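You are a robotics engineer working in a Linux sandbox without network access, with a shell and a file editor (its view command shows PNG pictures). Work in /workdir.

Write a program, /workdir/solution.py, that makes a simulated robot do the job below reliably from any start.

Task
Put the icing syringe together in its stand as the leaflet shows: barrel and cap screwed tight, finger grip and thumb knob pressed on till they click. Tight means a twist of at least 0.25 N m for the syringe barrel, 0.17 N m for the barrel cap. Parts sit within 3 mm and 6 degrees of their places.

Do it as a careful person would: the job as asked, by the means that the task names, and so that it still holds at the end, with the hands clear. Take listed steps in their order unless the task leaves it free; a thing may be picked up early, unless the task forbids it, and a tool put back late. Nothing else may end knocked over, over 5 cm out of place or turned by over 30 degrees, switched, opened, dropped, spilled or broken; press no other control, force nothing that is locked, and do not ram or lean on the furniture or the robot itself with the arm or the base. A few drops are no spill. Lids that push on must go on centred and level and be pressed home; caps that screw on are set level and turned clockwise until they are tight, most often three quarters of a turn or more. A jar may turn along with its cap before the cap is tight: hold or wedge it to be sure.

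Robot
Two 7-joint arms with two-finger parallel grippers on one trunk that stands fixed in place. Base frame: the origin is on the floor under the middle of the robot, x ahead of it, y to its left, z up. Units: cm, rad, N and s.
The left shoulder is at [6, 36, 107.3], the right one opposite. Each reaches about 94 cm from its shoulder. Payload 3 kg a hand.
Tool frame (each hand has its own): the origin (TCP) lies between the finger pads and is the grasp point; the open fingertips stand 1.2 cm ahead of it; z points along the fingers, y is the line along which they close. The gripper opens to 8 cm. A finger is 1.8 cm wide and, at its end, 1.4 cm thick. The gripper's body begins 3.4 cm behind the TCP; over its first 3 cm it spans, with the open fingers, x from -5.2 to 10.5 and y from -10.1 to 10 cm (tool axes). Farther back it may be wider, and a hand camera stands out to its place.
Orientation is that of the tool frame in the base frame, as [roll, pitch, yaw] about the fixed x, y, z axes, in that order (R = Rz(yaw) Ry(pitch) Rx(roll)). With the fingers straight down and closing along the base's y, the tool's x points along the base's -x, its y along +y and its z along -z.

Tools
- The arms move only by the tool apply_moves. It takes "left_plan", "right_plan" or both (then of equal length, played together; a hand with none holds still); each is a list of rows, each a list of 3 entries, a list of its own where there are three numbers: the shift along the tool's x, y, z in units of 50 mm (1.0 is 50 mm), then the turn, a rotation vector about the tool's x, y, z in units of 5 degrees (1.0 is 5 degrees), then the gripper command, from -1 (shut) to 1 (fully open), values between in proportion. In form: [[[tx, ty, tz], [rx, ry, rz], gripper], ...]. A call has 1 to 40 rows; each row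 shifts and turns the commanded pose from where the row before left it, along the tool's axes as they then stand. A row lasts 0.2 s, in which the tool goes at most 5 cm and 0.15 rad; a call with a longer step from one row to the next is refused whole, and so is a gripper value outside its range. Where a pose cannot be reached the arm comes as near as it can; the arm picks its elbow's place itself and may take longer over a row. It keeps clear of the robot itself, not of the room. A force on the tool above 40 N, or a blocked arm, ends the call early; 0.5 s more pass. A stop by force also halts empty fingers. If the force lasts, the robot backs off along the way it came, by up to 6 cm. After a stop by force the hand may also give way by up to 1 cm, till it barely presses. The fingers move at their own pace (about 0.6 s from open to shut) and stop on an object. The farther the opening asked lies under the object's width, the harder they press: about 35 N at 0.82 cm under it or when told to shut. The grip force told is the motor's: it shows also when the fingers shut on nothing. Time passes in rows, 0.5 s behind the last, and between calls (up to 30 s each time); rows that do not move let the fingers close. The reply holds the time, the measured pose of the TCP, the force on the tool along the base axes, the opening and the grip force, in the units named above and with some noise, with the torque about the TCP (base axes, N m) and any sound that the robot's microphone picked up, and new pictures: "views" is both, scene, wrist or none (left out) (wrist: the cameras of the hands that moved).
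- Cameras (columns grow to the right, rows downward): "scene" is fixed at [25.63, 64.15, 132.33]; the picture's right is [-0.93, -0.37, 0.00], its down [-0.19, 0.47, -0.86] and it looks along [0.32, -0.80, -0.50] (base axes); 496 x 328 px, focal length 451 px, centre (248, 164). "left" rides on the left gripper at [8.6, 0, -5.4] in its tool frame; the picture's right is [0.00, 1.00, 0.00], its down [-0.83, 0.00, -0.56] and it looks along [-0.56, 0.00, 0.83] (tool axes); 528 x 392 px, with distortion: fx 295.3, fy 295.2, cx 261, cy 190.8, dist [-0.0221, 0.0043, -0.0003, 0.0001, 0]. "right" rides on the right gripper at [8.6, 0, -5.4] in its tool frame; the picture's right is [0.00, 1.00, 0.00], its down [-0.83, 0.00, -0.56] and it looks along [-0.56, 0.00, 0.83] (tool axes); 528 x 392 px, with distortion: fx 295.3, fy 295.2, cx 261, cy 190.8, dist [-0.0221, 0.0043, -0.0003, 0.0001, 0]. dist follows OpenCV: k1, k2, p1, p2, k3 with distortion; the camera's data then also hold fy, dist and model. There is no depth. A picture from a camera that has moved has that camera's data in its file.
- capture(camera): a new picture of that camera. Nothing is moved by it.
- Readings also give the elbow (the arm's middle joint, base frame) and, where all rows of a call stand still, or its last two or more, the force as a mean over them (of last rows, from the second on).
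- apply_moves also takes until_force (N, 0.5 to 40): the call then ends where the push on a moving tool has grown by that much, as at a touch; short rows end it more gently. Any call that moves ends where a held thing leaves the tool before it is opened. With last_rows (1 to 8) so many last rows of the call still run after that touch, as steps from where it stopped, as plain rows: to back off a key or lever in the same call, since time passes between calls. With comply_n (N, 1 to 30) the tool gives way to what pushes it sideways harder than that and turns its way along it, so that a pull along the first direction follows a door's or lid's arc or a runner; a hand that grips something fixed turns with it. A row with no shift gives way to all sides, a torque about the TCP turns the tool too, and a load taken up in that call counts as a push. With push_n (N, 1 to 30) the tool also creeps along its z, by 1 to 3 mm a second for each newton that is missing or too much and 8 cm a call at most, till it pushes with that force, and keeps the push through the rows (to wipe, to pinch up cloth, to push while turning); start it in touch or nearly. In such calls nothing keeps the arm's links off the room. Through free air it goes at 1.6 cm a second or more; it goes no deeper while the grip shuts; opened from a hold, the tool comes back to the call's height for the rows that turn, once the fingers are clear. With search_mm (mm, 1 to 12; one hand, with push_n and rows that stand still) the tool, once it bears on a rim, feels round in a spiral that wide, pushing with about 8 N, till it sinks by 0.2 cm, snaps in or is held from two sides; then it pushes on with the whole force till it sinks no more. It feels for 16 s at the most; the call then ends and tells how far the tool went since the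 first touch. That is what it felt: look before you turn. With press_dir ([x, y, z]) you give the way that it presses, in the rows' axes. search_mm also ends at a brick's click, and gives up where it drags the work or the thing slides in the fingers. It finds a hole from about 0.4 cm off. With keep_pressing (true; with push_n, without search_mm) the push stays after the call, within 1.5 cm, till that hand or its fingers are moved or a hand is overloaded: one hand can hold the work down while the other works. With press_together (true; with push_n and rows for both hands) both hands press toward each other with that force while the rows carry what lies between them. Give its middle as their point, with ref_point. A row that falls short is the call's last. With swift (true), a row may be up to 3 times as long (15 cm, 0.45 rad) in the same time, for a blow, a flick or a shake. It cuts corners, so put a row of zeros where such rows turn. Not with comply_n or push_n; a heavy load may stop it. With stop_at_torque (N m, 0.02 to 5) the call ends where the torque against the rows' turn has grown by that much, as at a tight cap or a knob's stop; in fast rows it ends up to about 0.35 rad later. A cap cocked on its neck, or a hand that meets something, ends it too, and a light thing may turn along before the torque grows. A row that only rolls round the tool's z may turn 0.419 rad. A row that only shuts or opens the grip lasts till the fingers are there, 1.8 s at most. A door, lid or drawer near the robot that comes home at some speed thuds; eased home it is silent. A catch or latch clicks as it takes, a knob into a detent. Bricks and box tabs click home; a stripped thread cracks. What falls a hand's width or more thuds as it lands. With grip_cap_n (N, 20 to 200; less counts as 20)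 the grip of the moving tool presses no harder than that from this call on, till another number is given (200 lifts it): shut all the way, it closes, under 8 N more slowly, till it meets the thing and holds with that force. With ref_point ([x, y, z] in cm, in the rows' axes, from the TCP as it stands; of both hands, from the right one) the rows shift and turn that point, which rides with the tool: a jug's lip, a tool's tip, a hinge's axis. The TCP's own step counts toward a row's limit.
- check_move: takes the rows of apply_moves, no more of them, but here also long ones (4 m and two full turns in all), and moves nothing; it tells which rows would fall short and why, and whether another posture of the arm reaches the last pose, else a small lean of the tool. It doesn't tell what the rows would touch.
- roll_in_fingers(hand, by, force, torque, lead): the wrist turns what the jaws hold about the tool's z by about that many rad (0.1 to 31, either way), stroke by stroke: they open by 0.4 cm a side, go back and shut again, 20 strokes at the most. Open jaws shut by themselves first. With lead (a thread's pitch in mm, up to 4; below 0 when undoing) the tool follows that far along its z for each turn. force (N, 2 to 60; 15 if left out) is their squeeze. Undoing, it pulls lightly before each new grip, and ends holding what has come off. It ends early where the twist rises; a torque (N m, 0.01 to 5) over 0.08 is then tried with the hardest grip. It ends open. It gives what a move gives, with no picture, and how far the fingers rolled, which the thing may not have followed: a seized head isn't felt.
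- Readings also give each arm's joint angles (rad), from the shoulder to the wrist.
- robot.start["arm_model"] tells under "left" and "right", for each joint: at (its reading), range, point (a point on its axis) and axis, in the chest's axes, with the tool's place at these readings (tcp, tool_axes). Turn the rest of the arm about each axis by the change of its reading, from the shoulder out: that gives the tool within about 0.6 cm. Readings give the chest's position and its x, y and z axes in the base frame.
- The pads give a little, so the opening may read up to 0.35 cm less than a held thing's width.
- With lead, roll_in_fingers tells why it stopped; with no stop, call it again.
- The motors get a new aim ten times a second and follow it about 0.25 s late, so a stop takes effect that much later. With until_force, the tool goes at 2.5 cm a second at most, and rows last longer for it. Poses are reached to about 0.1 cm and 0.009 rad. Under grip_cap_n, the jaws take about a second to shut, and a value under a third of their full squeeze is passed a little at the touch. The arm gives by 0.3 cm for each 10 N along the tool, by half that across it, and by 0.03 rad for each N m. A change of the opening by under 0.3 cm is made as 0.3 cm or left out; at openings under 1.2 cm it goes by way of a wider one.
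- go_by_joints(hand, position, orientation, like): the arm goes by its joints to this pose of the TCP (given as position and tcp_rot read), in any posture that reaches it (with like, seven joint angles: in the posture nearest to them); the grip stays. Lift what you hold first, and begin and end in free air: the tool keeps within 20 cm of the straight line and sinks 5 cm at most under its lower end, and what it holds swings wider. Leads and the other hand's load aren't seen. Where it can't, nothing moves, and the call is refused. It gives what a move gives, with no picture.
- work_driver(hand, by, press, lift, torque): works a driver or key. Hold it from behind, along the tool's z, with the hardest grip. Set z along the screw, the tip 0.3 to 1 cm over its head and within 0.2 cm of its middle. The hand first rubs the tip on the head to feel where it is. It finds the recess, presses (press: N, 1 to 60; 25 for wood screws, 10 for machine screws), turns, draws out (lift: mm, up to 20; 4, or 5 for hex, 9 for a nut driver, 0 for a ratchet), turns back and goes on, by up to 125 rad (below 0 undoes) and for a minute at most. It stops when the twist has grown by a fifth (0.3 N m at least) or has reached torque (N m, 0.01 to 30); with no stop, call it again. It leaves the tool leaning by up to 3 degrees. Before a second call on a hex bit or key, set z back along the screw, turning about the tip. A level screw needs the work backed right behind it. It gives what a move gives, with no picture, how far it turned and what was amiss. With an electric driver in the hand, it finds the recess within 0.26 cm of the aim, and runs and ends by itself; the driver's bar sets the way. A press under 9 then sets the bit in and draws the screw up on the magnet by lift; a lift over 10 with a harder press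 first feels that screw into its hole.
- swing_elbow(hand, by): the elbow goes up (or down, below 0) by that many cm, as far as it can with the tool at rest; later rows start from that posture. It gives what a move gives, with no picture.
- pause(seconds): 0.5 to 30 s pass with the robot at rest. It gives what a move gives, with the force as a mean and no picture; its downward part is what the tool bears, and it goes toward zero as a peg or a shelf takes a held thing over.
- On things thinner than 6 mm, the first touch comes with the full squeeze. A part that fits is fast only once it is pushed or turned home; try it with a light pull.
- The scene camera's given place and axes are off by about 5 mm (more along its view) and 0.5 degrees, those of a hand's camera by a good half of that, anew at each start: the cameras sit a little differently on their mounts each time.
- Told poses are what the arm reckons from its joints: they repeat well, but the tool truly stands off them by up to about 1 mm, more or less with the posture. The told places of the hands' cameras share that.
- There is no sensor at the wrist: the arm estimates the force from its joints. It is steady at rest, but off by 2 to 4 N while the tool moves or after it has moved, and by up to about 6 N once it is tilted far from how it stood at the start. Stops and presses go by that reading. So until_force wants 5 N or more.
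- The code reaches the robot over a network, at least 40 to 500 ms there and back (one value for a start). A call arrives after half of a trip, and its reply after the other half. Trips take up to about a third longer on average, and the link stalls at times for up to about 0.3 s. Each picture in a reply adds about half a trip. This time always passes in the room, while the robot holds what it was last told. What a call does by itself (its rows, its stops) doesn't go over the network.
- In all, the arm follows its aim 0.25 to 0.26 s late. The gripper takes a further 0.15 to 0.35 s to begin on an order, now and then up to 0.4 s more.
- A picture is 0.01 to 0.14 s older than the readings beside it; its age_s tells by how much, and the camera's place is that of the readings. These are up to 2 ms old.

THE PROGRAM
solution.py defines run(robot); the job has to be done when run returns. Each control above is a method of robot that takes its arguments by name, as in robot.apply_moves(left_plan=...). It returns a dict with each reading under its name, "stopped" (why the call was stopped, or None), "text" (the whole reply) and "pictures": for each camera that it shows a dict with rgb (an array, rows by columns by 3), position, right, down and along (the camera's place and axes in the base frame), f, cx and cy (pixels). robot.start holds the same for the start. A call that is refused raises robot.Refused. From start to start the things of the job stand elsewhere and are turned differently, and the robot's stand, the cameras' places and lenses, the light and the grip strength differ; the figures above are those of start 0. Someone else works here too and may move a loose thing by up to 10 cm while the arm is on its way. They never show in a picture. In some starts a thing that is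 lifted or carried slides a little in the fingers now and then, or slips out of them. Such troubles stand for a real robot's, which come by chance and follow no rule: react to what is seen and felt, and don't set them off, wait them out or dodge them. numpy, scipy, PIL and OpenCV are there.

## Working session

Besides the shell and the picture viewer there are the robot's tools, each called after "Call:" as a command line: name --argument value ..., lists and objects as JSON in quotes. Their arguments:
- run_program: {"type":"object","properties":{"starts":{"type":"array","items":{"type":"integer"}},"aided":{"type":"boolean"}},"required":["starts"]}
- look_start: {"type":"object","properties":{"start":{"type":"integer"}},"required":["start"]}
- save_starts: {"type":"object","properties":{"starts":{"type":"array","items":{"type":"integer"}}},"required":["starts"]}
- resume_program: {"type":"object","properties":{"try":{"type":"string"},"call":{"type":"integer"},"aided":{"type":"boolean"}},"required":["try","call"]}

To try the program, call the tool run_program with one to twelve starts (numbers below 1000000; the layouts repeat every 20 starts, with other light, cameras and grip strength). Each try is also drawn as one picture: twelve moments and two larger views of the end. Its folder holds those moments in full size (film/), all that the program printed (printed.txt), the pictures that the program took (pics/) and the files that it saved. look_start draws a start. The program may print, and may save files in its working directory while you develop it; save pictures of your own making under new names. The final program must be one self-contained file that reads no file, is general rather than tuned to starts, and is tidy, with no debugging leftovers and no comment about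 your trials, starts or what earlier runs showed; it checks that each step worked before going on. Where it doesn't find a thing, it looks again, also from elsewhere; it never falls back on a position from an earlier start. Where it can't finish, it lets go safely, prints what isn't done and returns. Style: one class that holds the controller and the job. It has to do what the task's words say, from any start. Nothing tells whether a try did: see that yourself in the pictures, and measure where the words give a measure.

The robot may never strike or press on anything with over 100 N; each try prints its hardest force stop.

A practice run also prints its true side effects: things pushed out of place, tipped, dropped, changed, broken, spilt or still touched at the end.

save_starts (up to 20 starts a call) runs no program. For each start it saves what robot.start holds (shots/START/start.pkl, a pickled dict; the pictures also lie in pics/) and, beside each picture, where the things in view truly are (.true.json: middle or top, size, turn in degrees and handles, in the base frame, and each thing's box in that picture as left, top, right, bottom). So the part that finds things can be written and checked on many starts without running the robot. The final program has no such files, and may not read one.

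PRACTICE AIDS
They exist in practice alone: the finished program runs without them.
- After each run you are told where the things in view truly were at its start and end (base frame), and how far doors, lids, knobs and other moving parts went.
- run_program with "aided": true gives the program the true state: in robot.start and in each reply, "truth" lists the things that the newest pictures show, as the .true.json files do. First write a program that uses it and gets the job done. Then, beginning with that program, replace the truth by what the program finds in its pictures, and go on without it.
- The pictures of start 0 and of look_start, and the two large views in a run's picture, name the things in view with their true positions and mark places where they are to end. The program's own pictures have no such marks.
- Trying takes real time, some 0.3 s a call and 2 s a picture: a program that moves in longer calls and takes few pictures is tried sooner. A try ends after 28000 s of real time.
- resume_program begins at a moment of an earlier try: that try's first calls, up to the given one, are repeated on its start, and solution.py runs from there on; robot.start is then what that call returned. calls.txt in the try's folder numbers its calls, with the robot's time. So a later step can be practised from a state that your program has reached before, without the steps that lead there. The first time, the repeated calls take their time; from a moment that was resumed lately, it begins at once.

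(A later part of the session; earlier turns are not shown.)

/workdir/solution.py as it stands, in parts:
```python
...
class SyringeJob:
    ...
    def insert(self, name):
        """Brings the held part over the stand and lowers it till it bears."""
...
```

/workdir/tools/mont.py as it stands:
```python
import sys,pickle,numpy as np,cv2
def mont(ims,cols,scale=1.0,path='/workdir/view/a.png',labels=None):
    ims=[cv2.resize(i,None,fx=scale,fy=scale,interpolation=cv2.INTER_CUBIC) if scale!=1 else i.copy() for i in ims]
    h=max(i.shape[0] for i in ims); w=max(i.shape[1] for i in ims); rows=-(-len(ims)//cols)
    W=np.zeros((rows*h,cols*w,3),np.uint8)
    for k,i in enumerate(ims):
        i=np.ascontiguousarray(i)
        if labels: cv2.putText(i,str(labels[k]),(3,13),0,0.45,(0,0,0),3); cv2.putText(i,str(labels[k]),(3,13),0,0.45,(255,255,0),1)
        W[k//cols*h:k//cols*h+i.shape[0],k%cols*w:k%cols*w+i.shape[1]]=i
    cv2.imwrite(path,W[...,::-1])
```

View /workdir/view/s264.png

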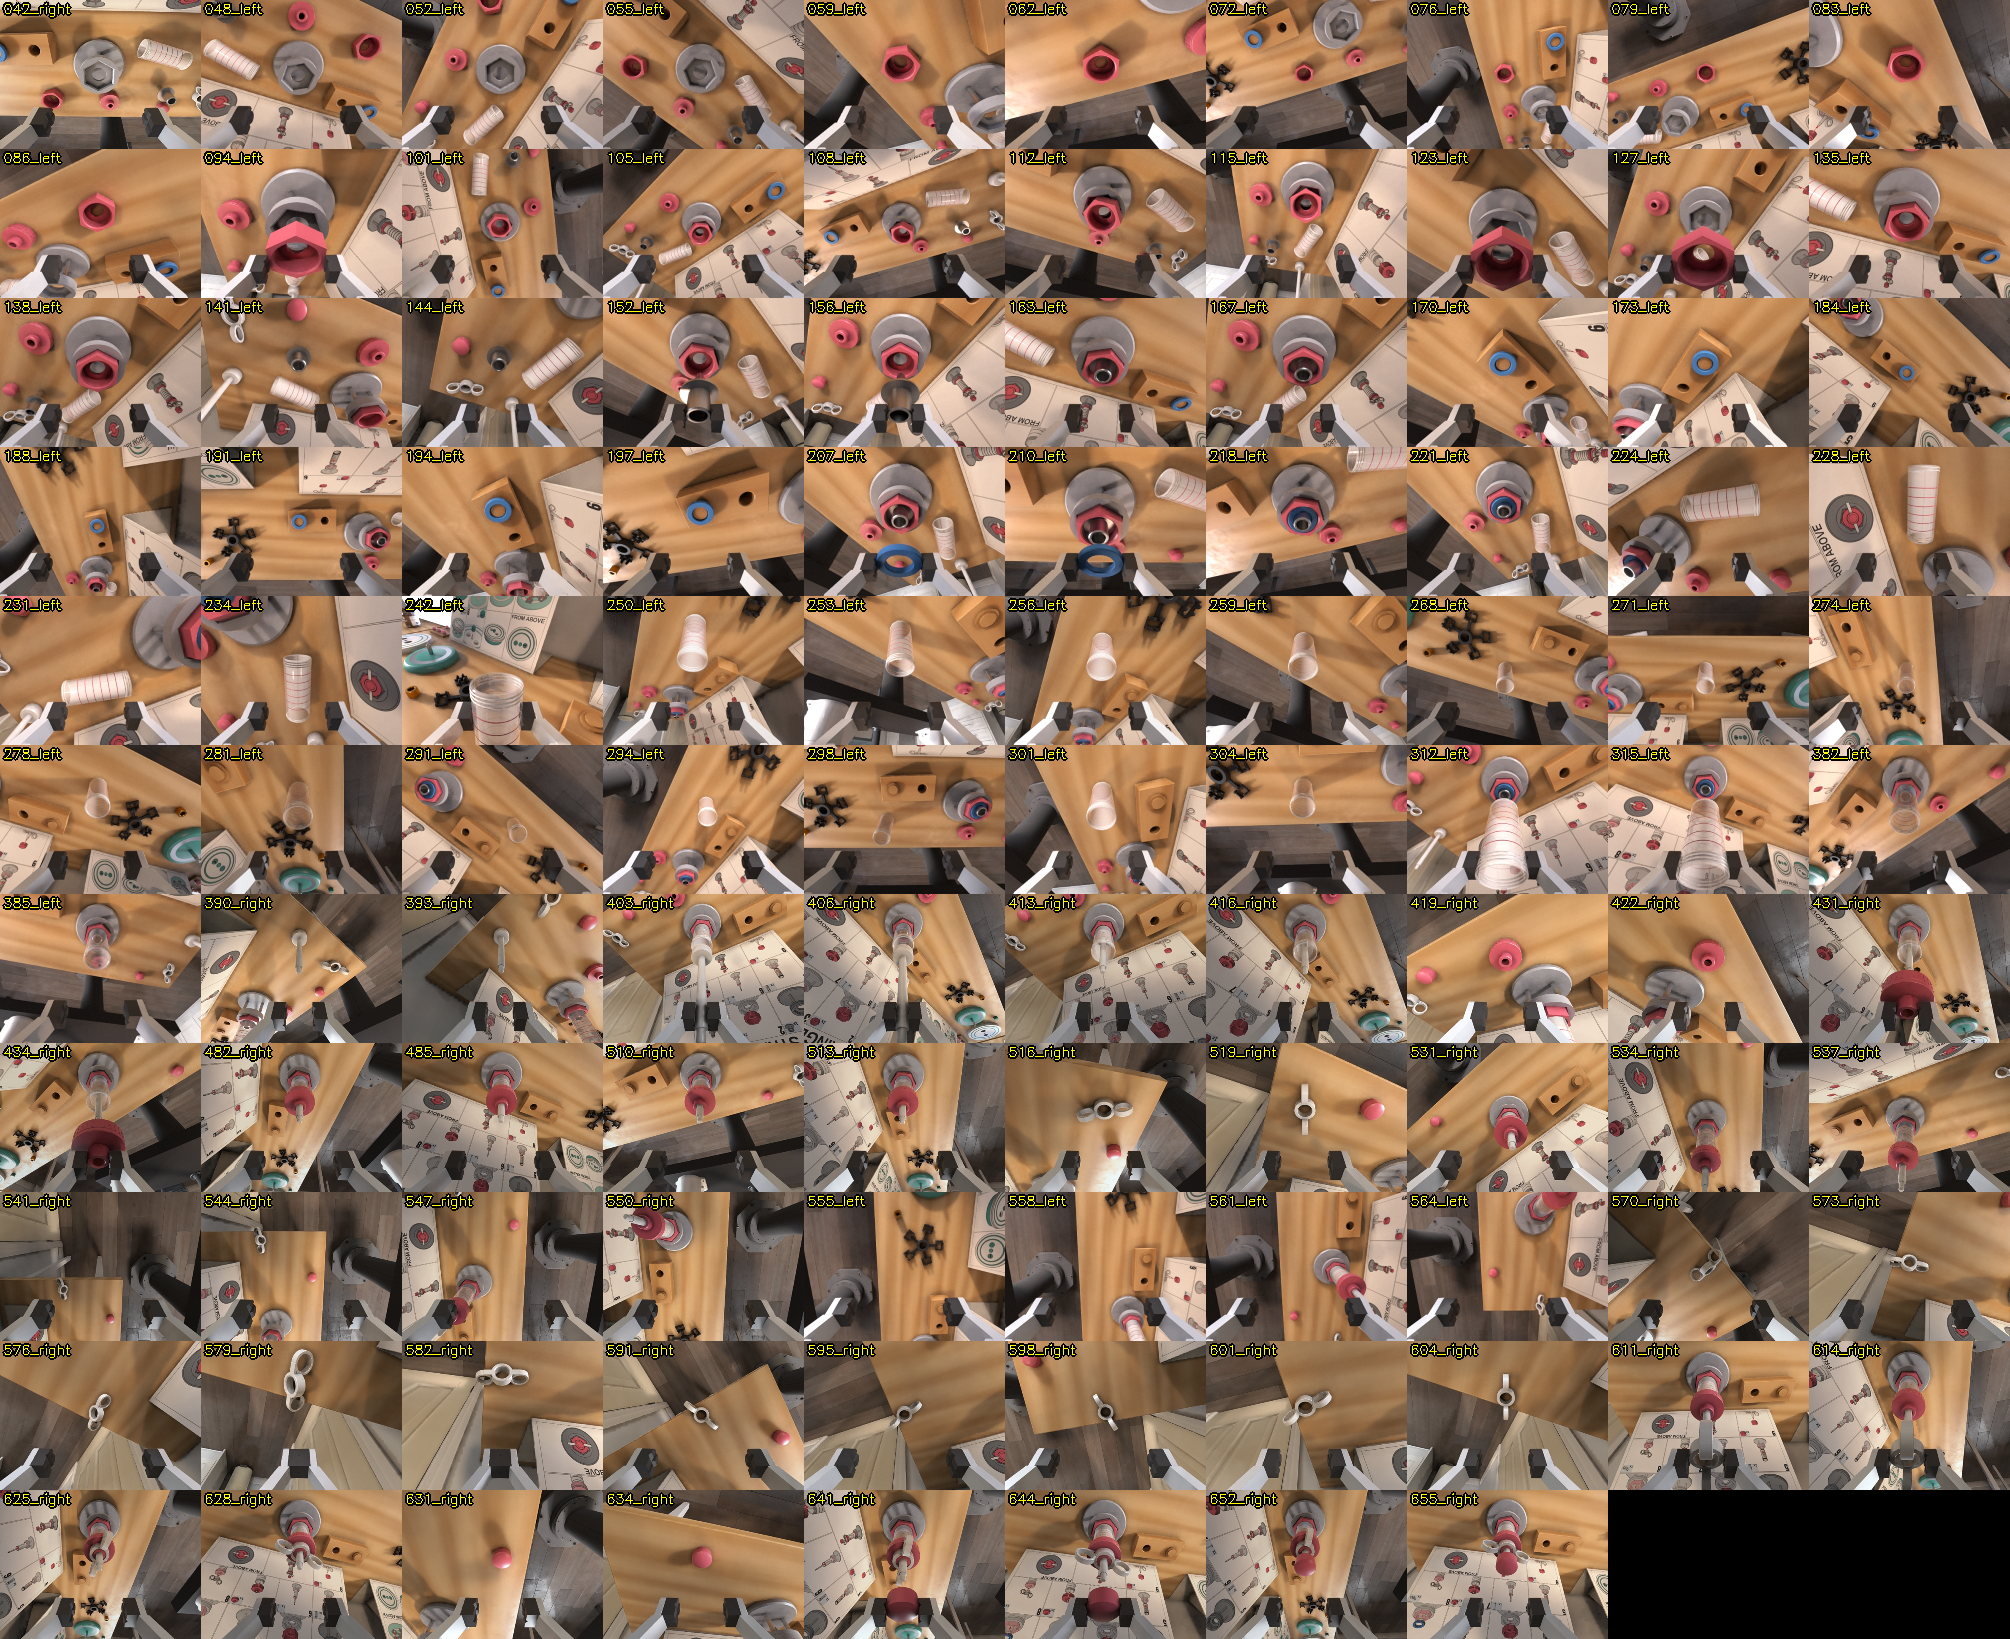

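View /workdir/view/s265.png

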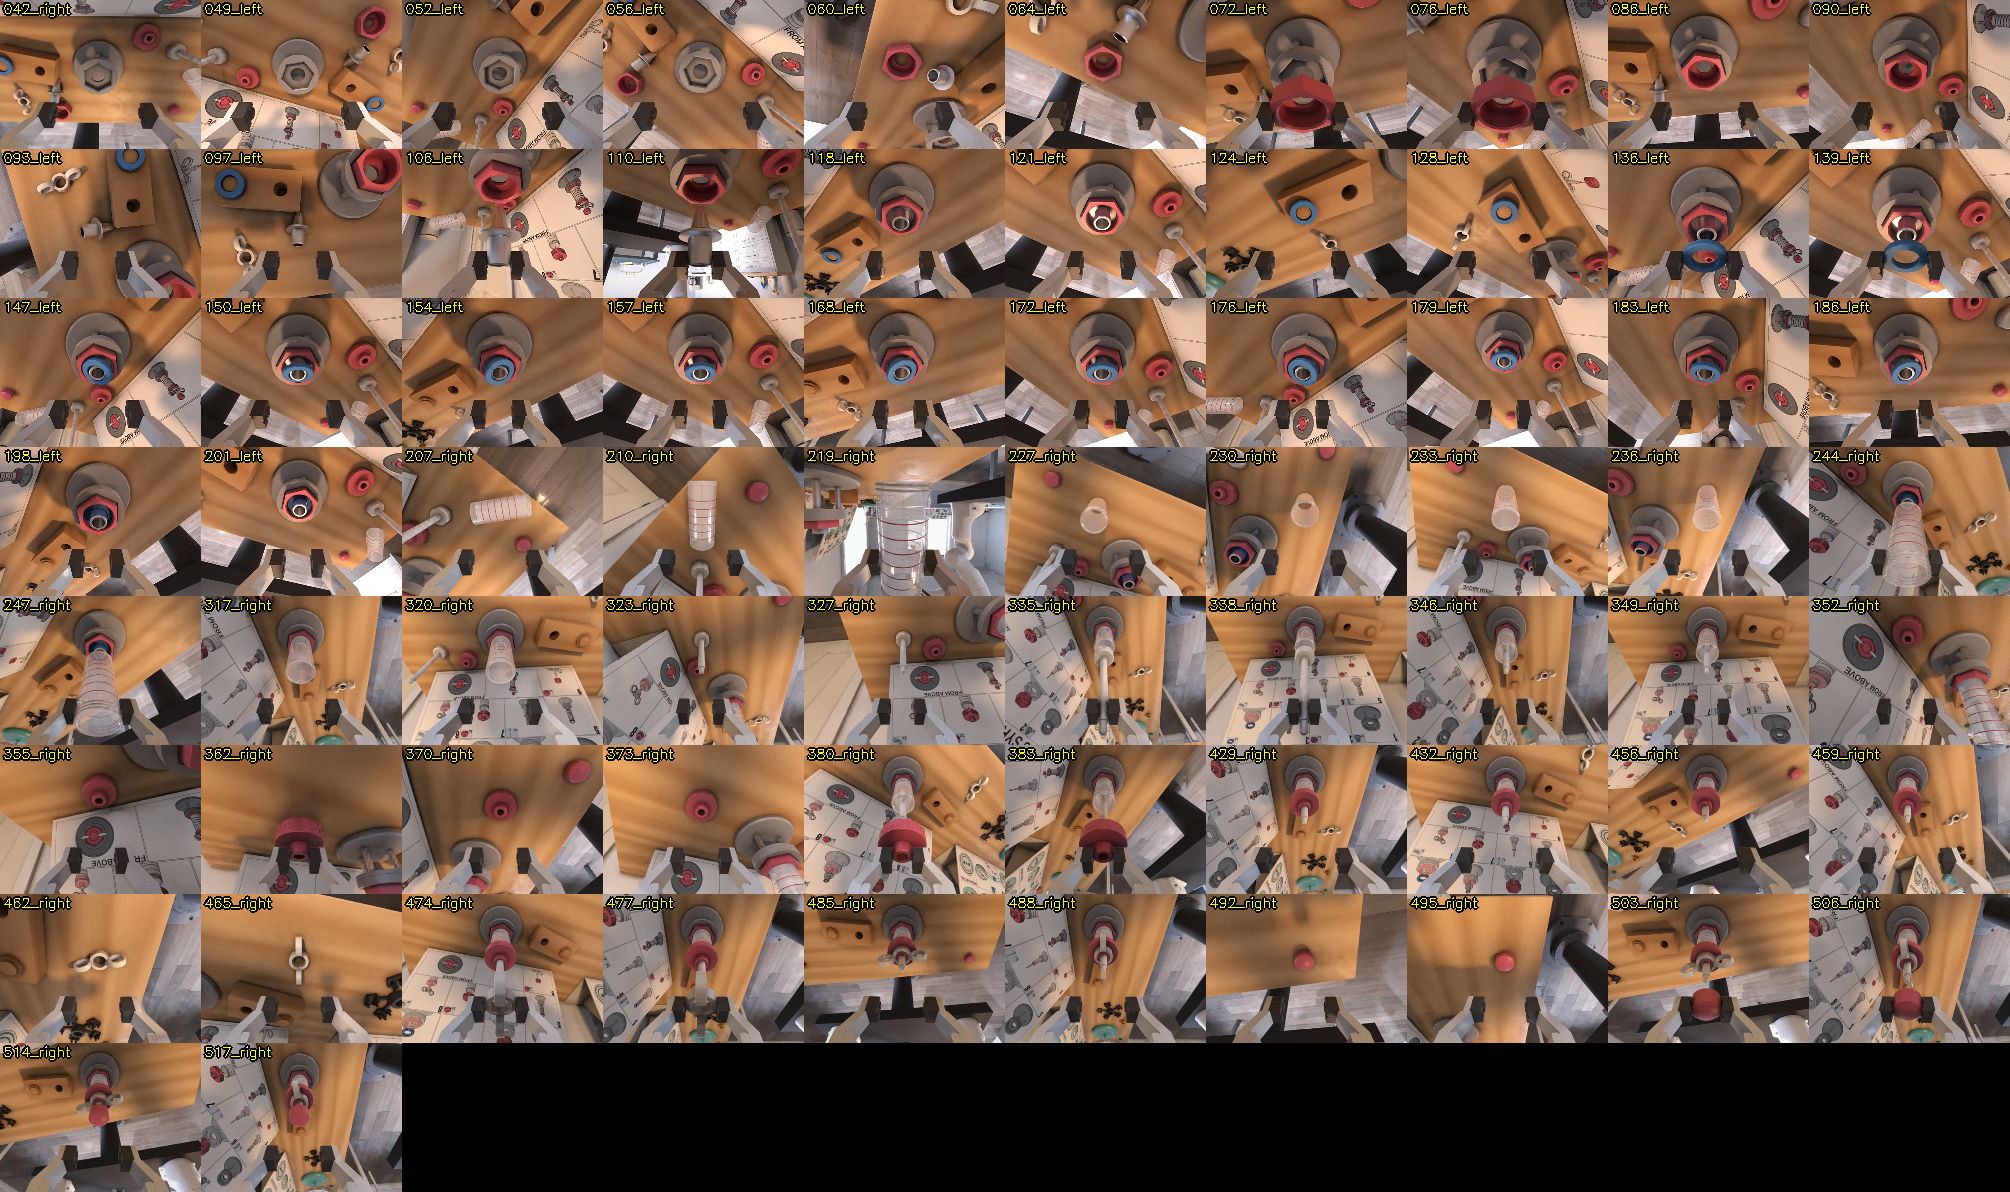

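```bash
cd /workdir; cat > /tmp/seq2.py <<'E'
import sys,glob,cv2,numpy as np,os
sys.path.insert(0,'tools')
from mont import mont
out=sys.argv[1]; ims=[];lab=[]
for s in sys.argv[2:]:
    fs=sorted(glob.glob(f'runs/047_start{s}/pics/*.png'))[17:]
    ims+=[cv2.imread(f)[...,::-1] for f in fs]; lab+=[f'{s} {os.path.basename(f)[:5]}' for f in fs]
    while len(ims)%14: ims.append(np.zeros_like(ims[0])); lab.append('')
mont(ims,14,0.27,out,lab)
E
python3 /tmp/seq2.py view/sa.png 256 257 258; python3 /tmp/seq2.py view/sb.png 260 261 262;  python3 /tmp/seq2.py view/sc.png 259 263 268 269; grep -n -i "dev\|debug\|start [0-9]\|trial\|open(\|pickle\|truth" solution.py; grep -n "print(" solution.py; python3 -m py_compile solution.py && echo compiles; for s in 256 264 269; do cmp solution.py runs/047_start$s/solution.py && echo same; done
```

```text
604:    trials = [make_thing('holder', pose, (0.3, 0.3, 0.04, 0.3, 0.3, 5)) for pose in poses]
605:    for trial in trials:
606:        fit([trial], views, known, (3, 1.5))
607:    return max(trials, key=lambda trial: trial.match)
612:    trials = [altered(barrel, pose=barrel.pose @ frame(shift * Z)) for shift in (0, -0.3, 0.3, -0.6, 0.6)]
613:    for trial in trials:
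614:        fit([trial], views, known, (2, 1.5, 1, 0.8))
615:    return max(trials, key=lambda trial: trial.match)
1152:                trial = altered(thing)
1153:                fit([trial], views, self.others(name), (3, 1.5))
1154:                if trial.shown > 0.7 and trial.match < 0.8 * FAIR:
1179:        load, views, trials = self.load, [from_tool(view) for view in views], []
1186:            trials.append(make_thing(load.name, pose, GRIPPED, model))
1187:            fit(trials[-1:], views, (), (6, 4, 3, 2, 1.5, 1))
1188:        best = max(trials, key=lambda trial: trial.match + 0.06 * (trial is trials[0]))
1794:            print(f'Not done: {", ".join(left)}; {error}.')
1798:            print(f'Not done: parking the hand; {error}.')
compiles
same
same
same
```

View /workdir/view/sa.png

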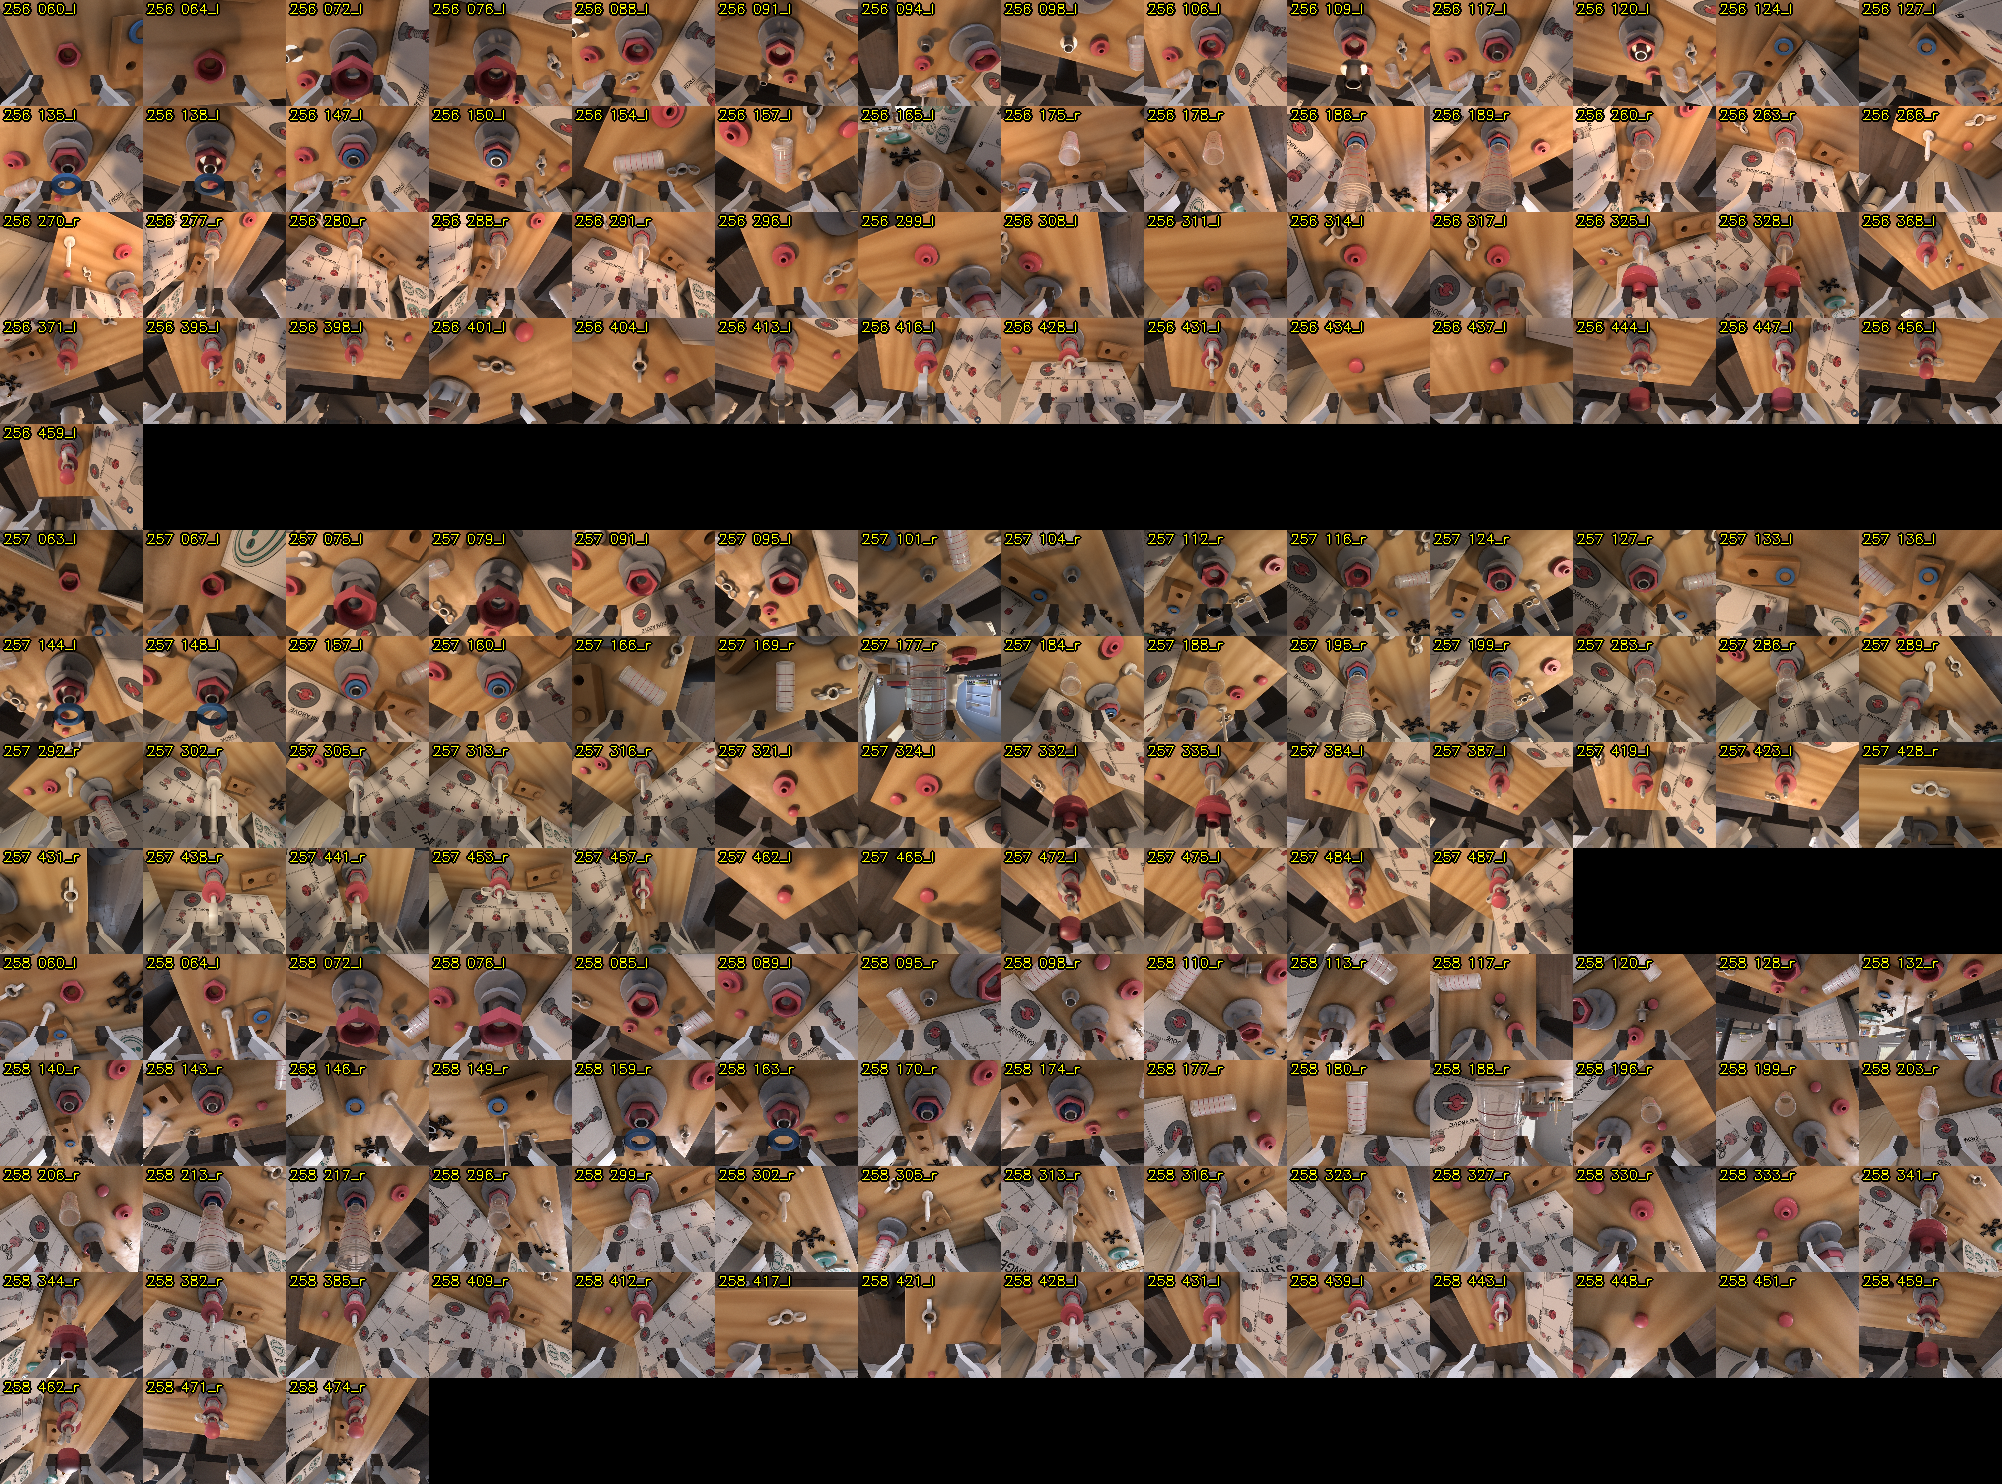

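View /workdir/view/sb.png

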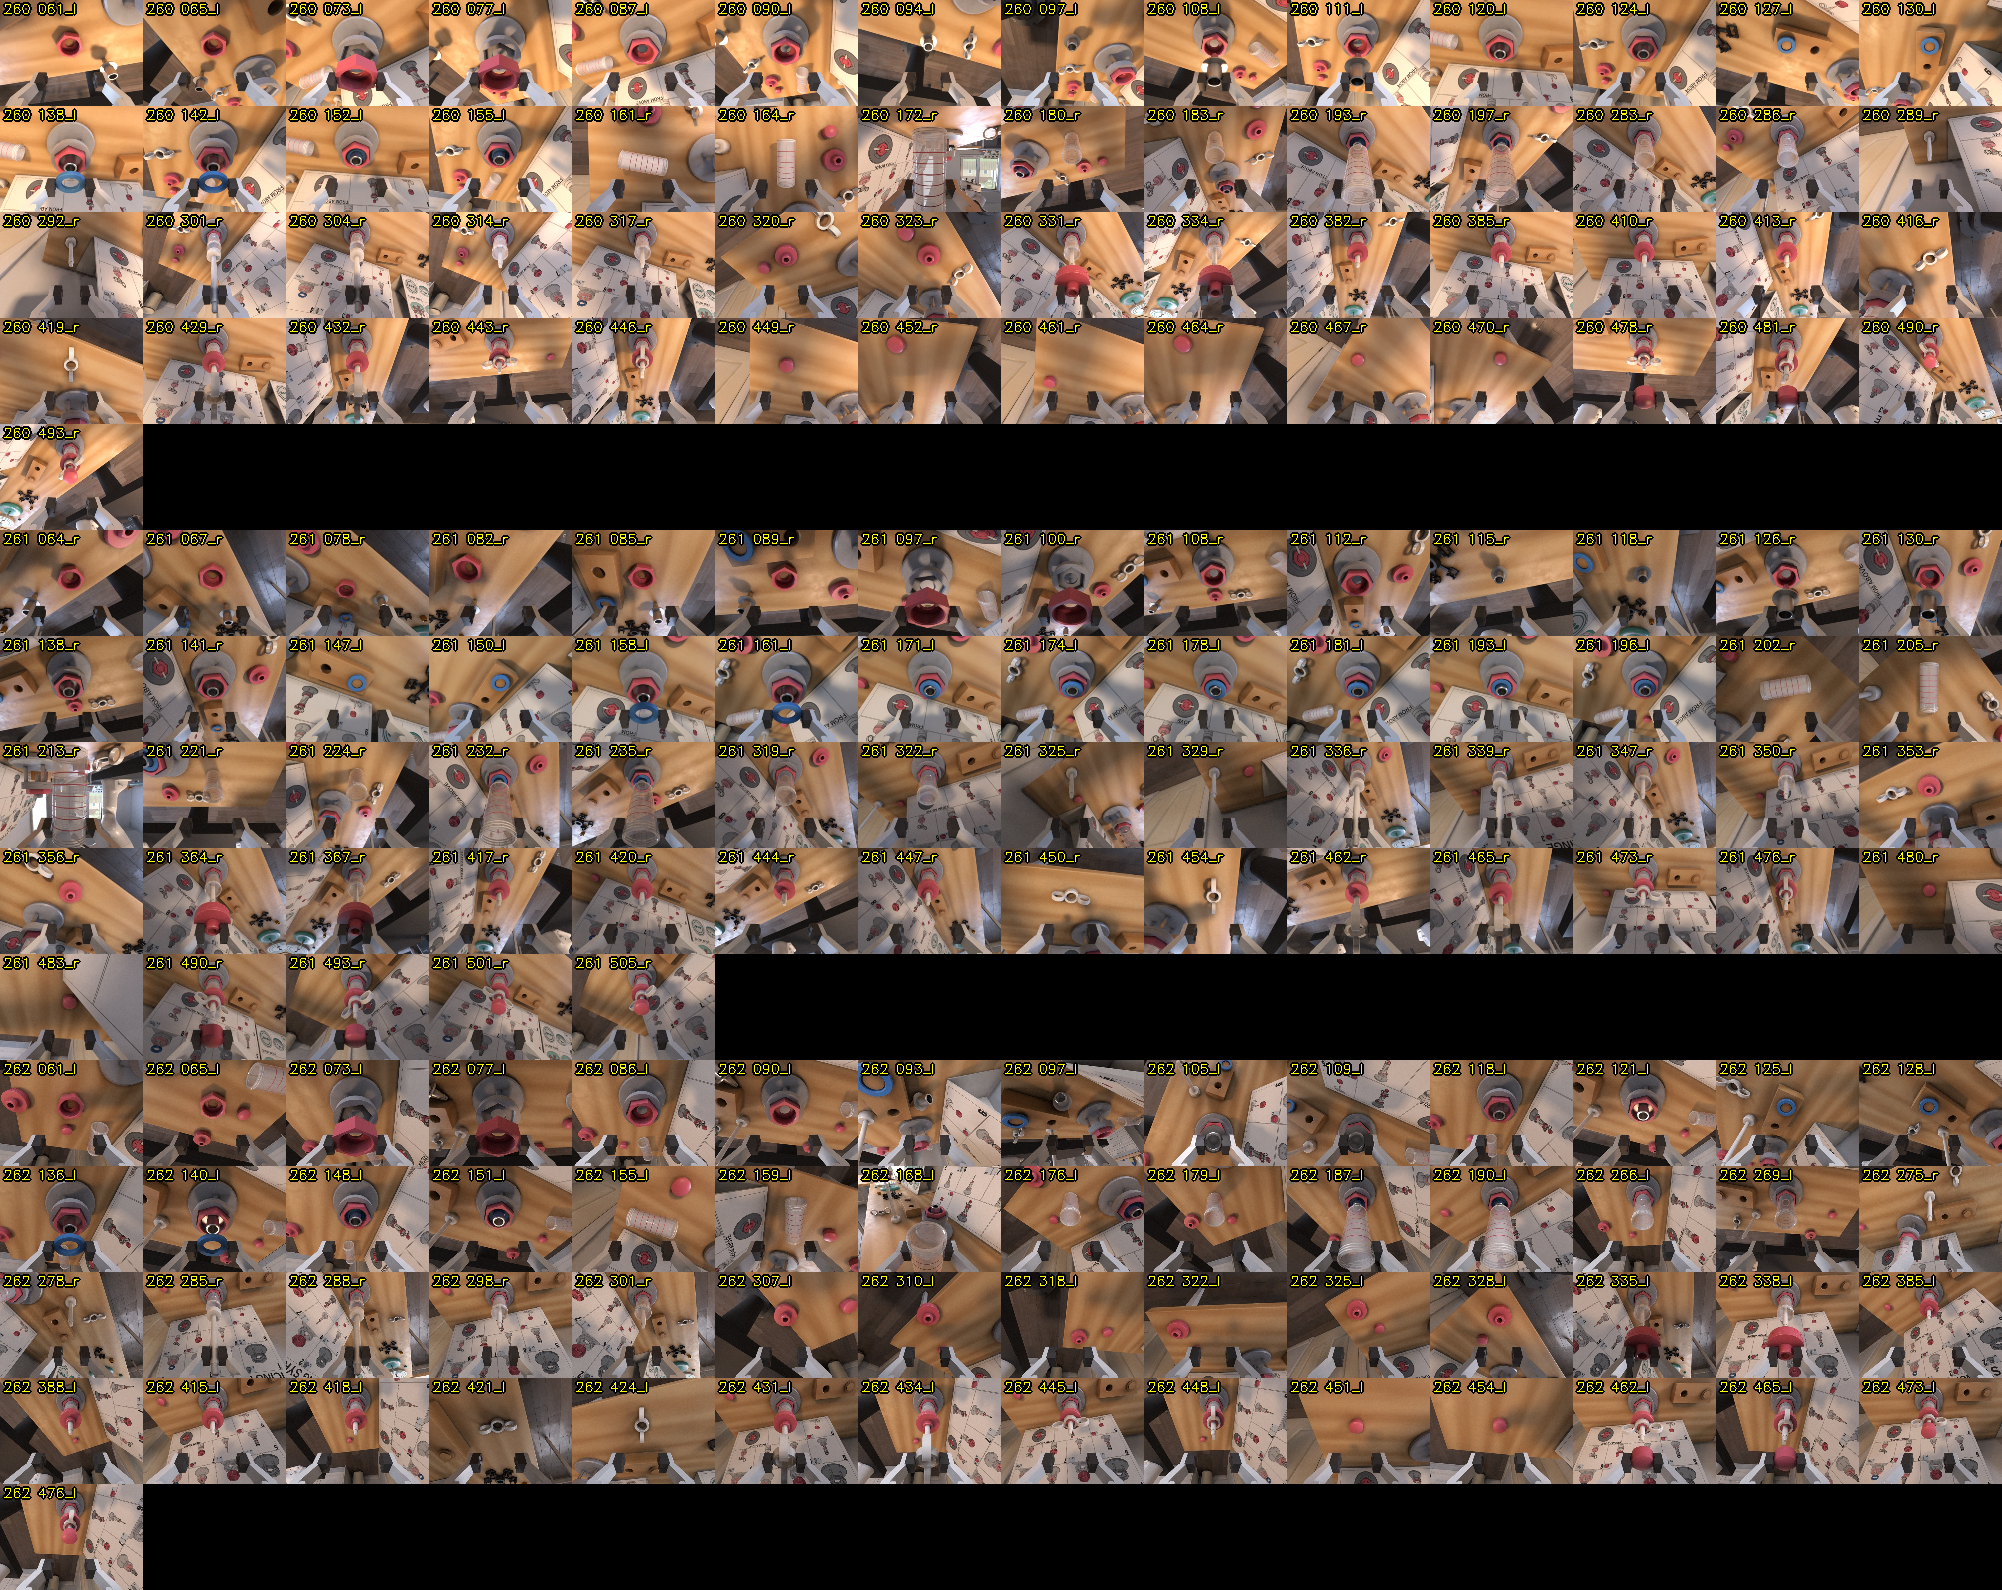

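View /workdir/view/sc.png

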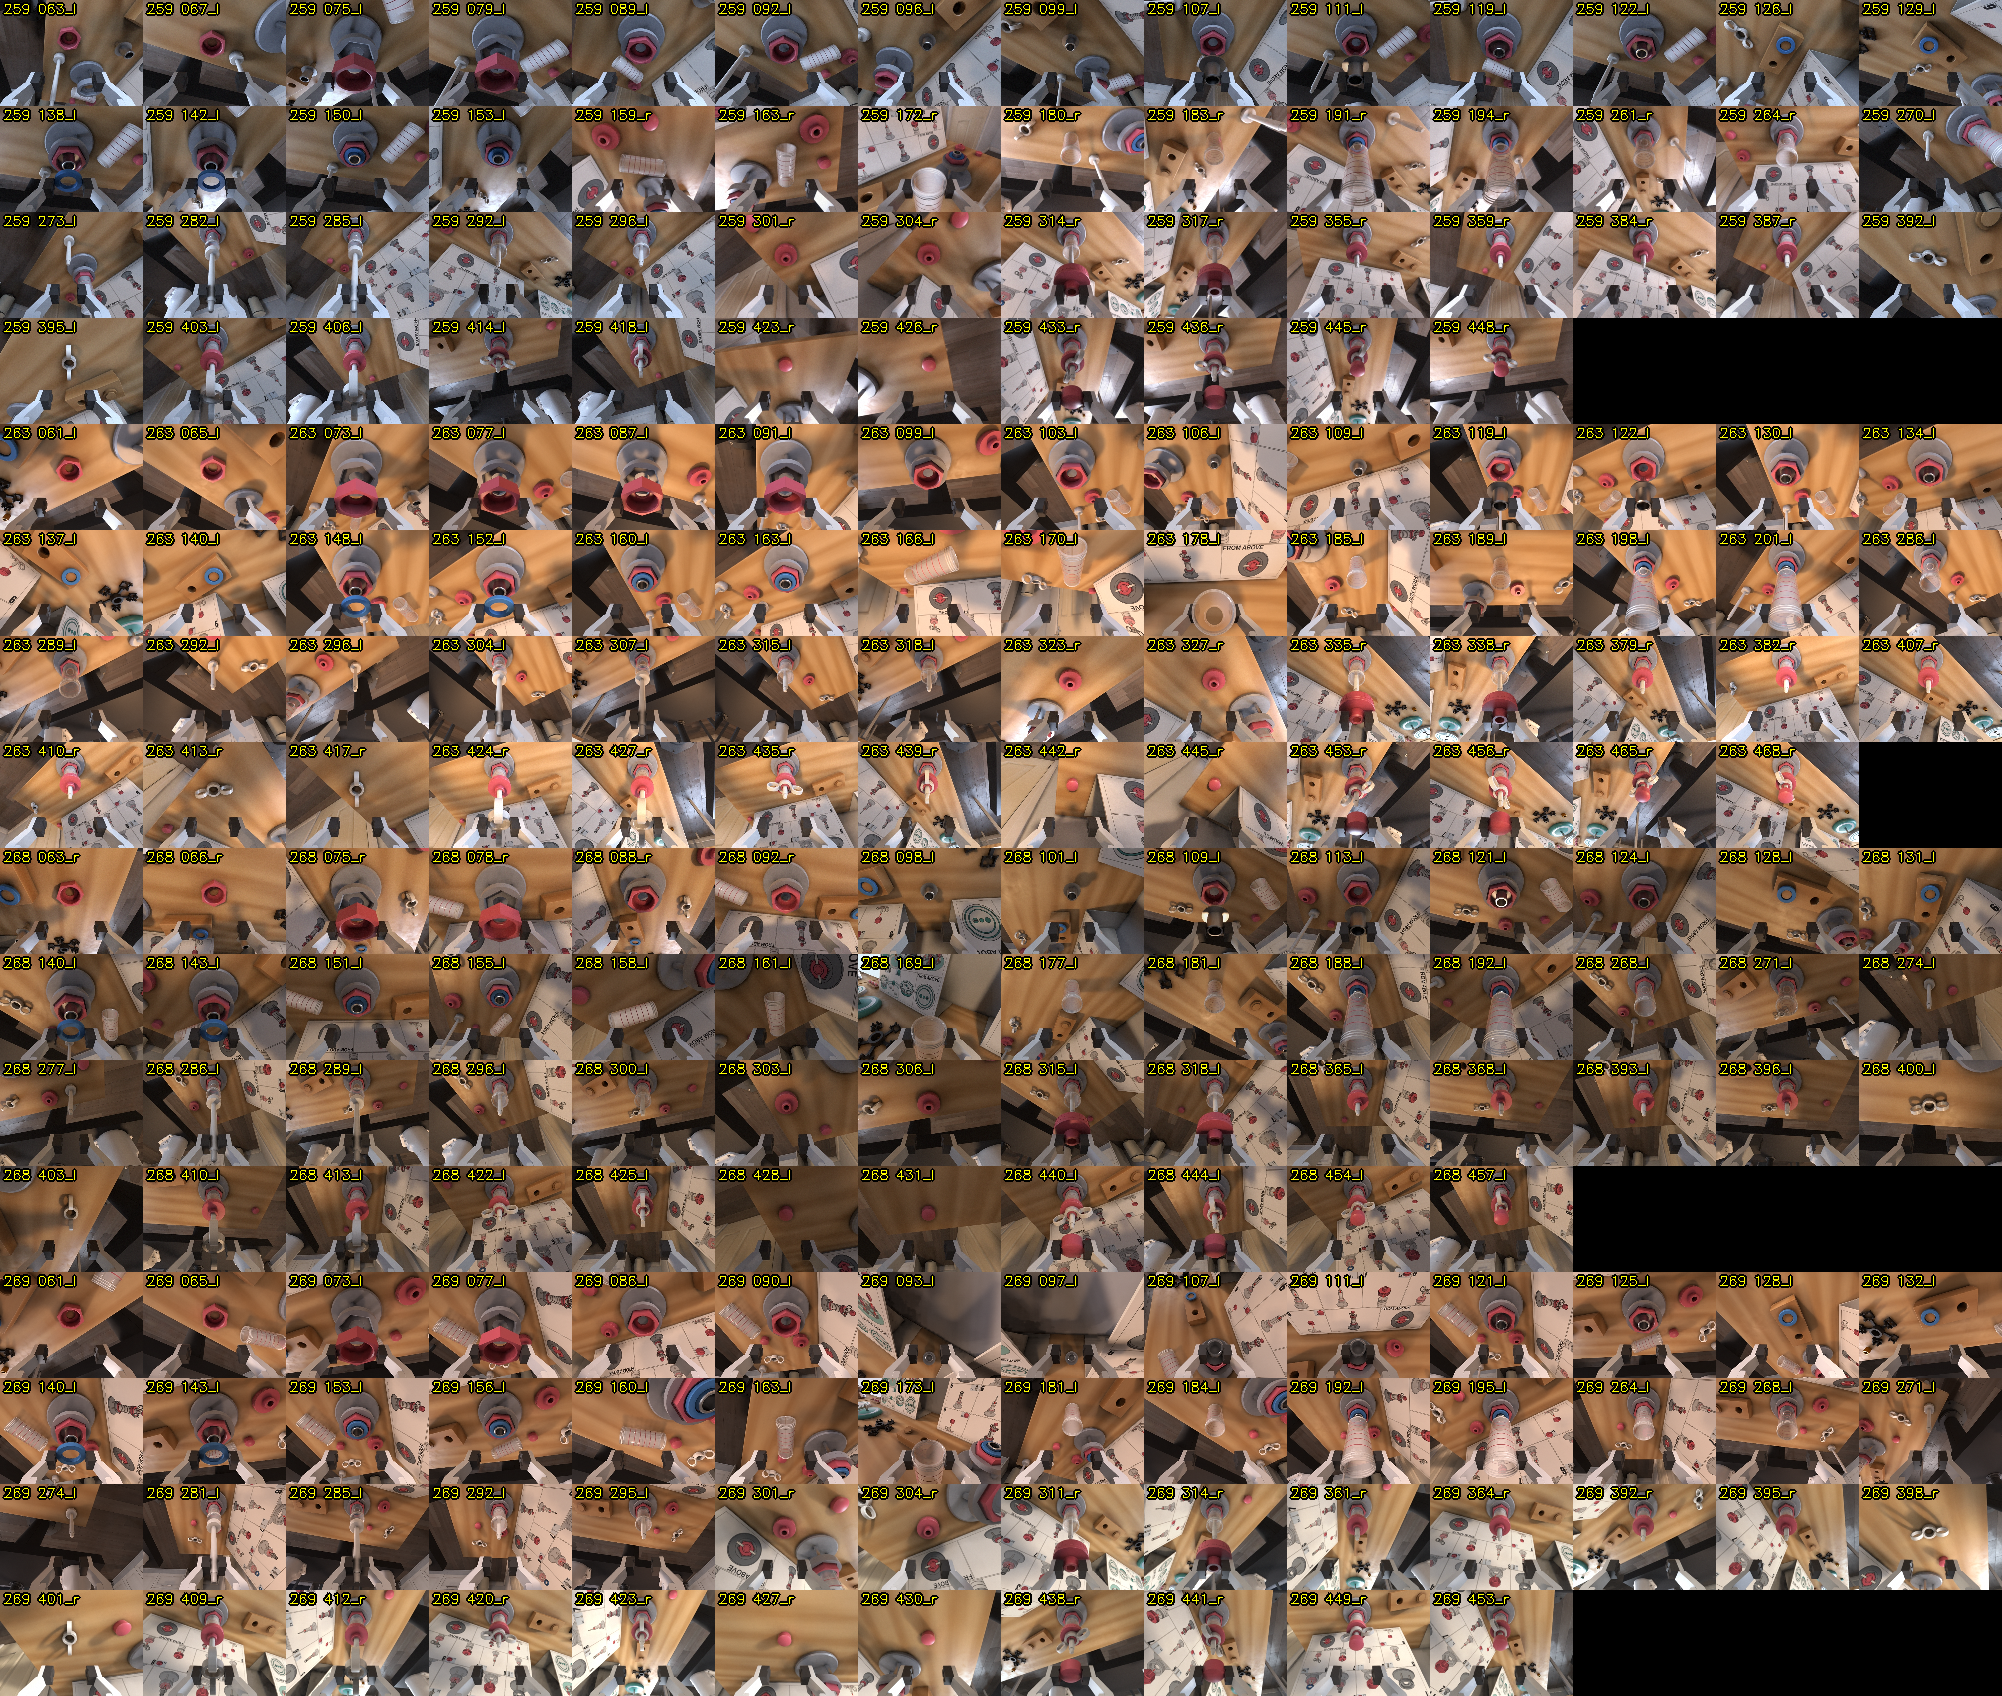

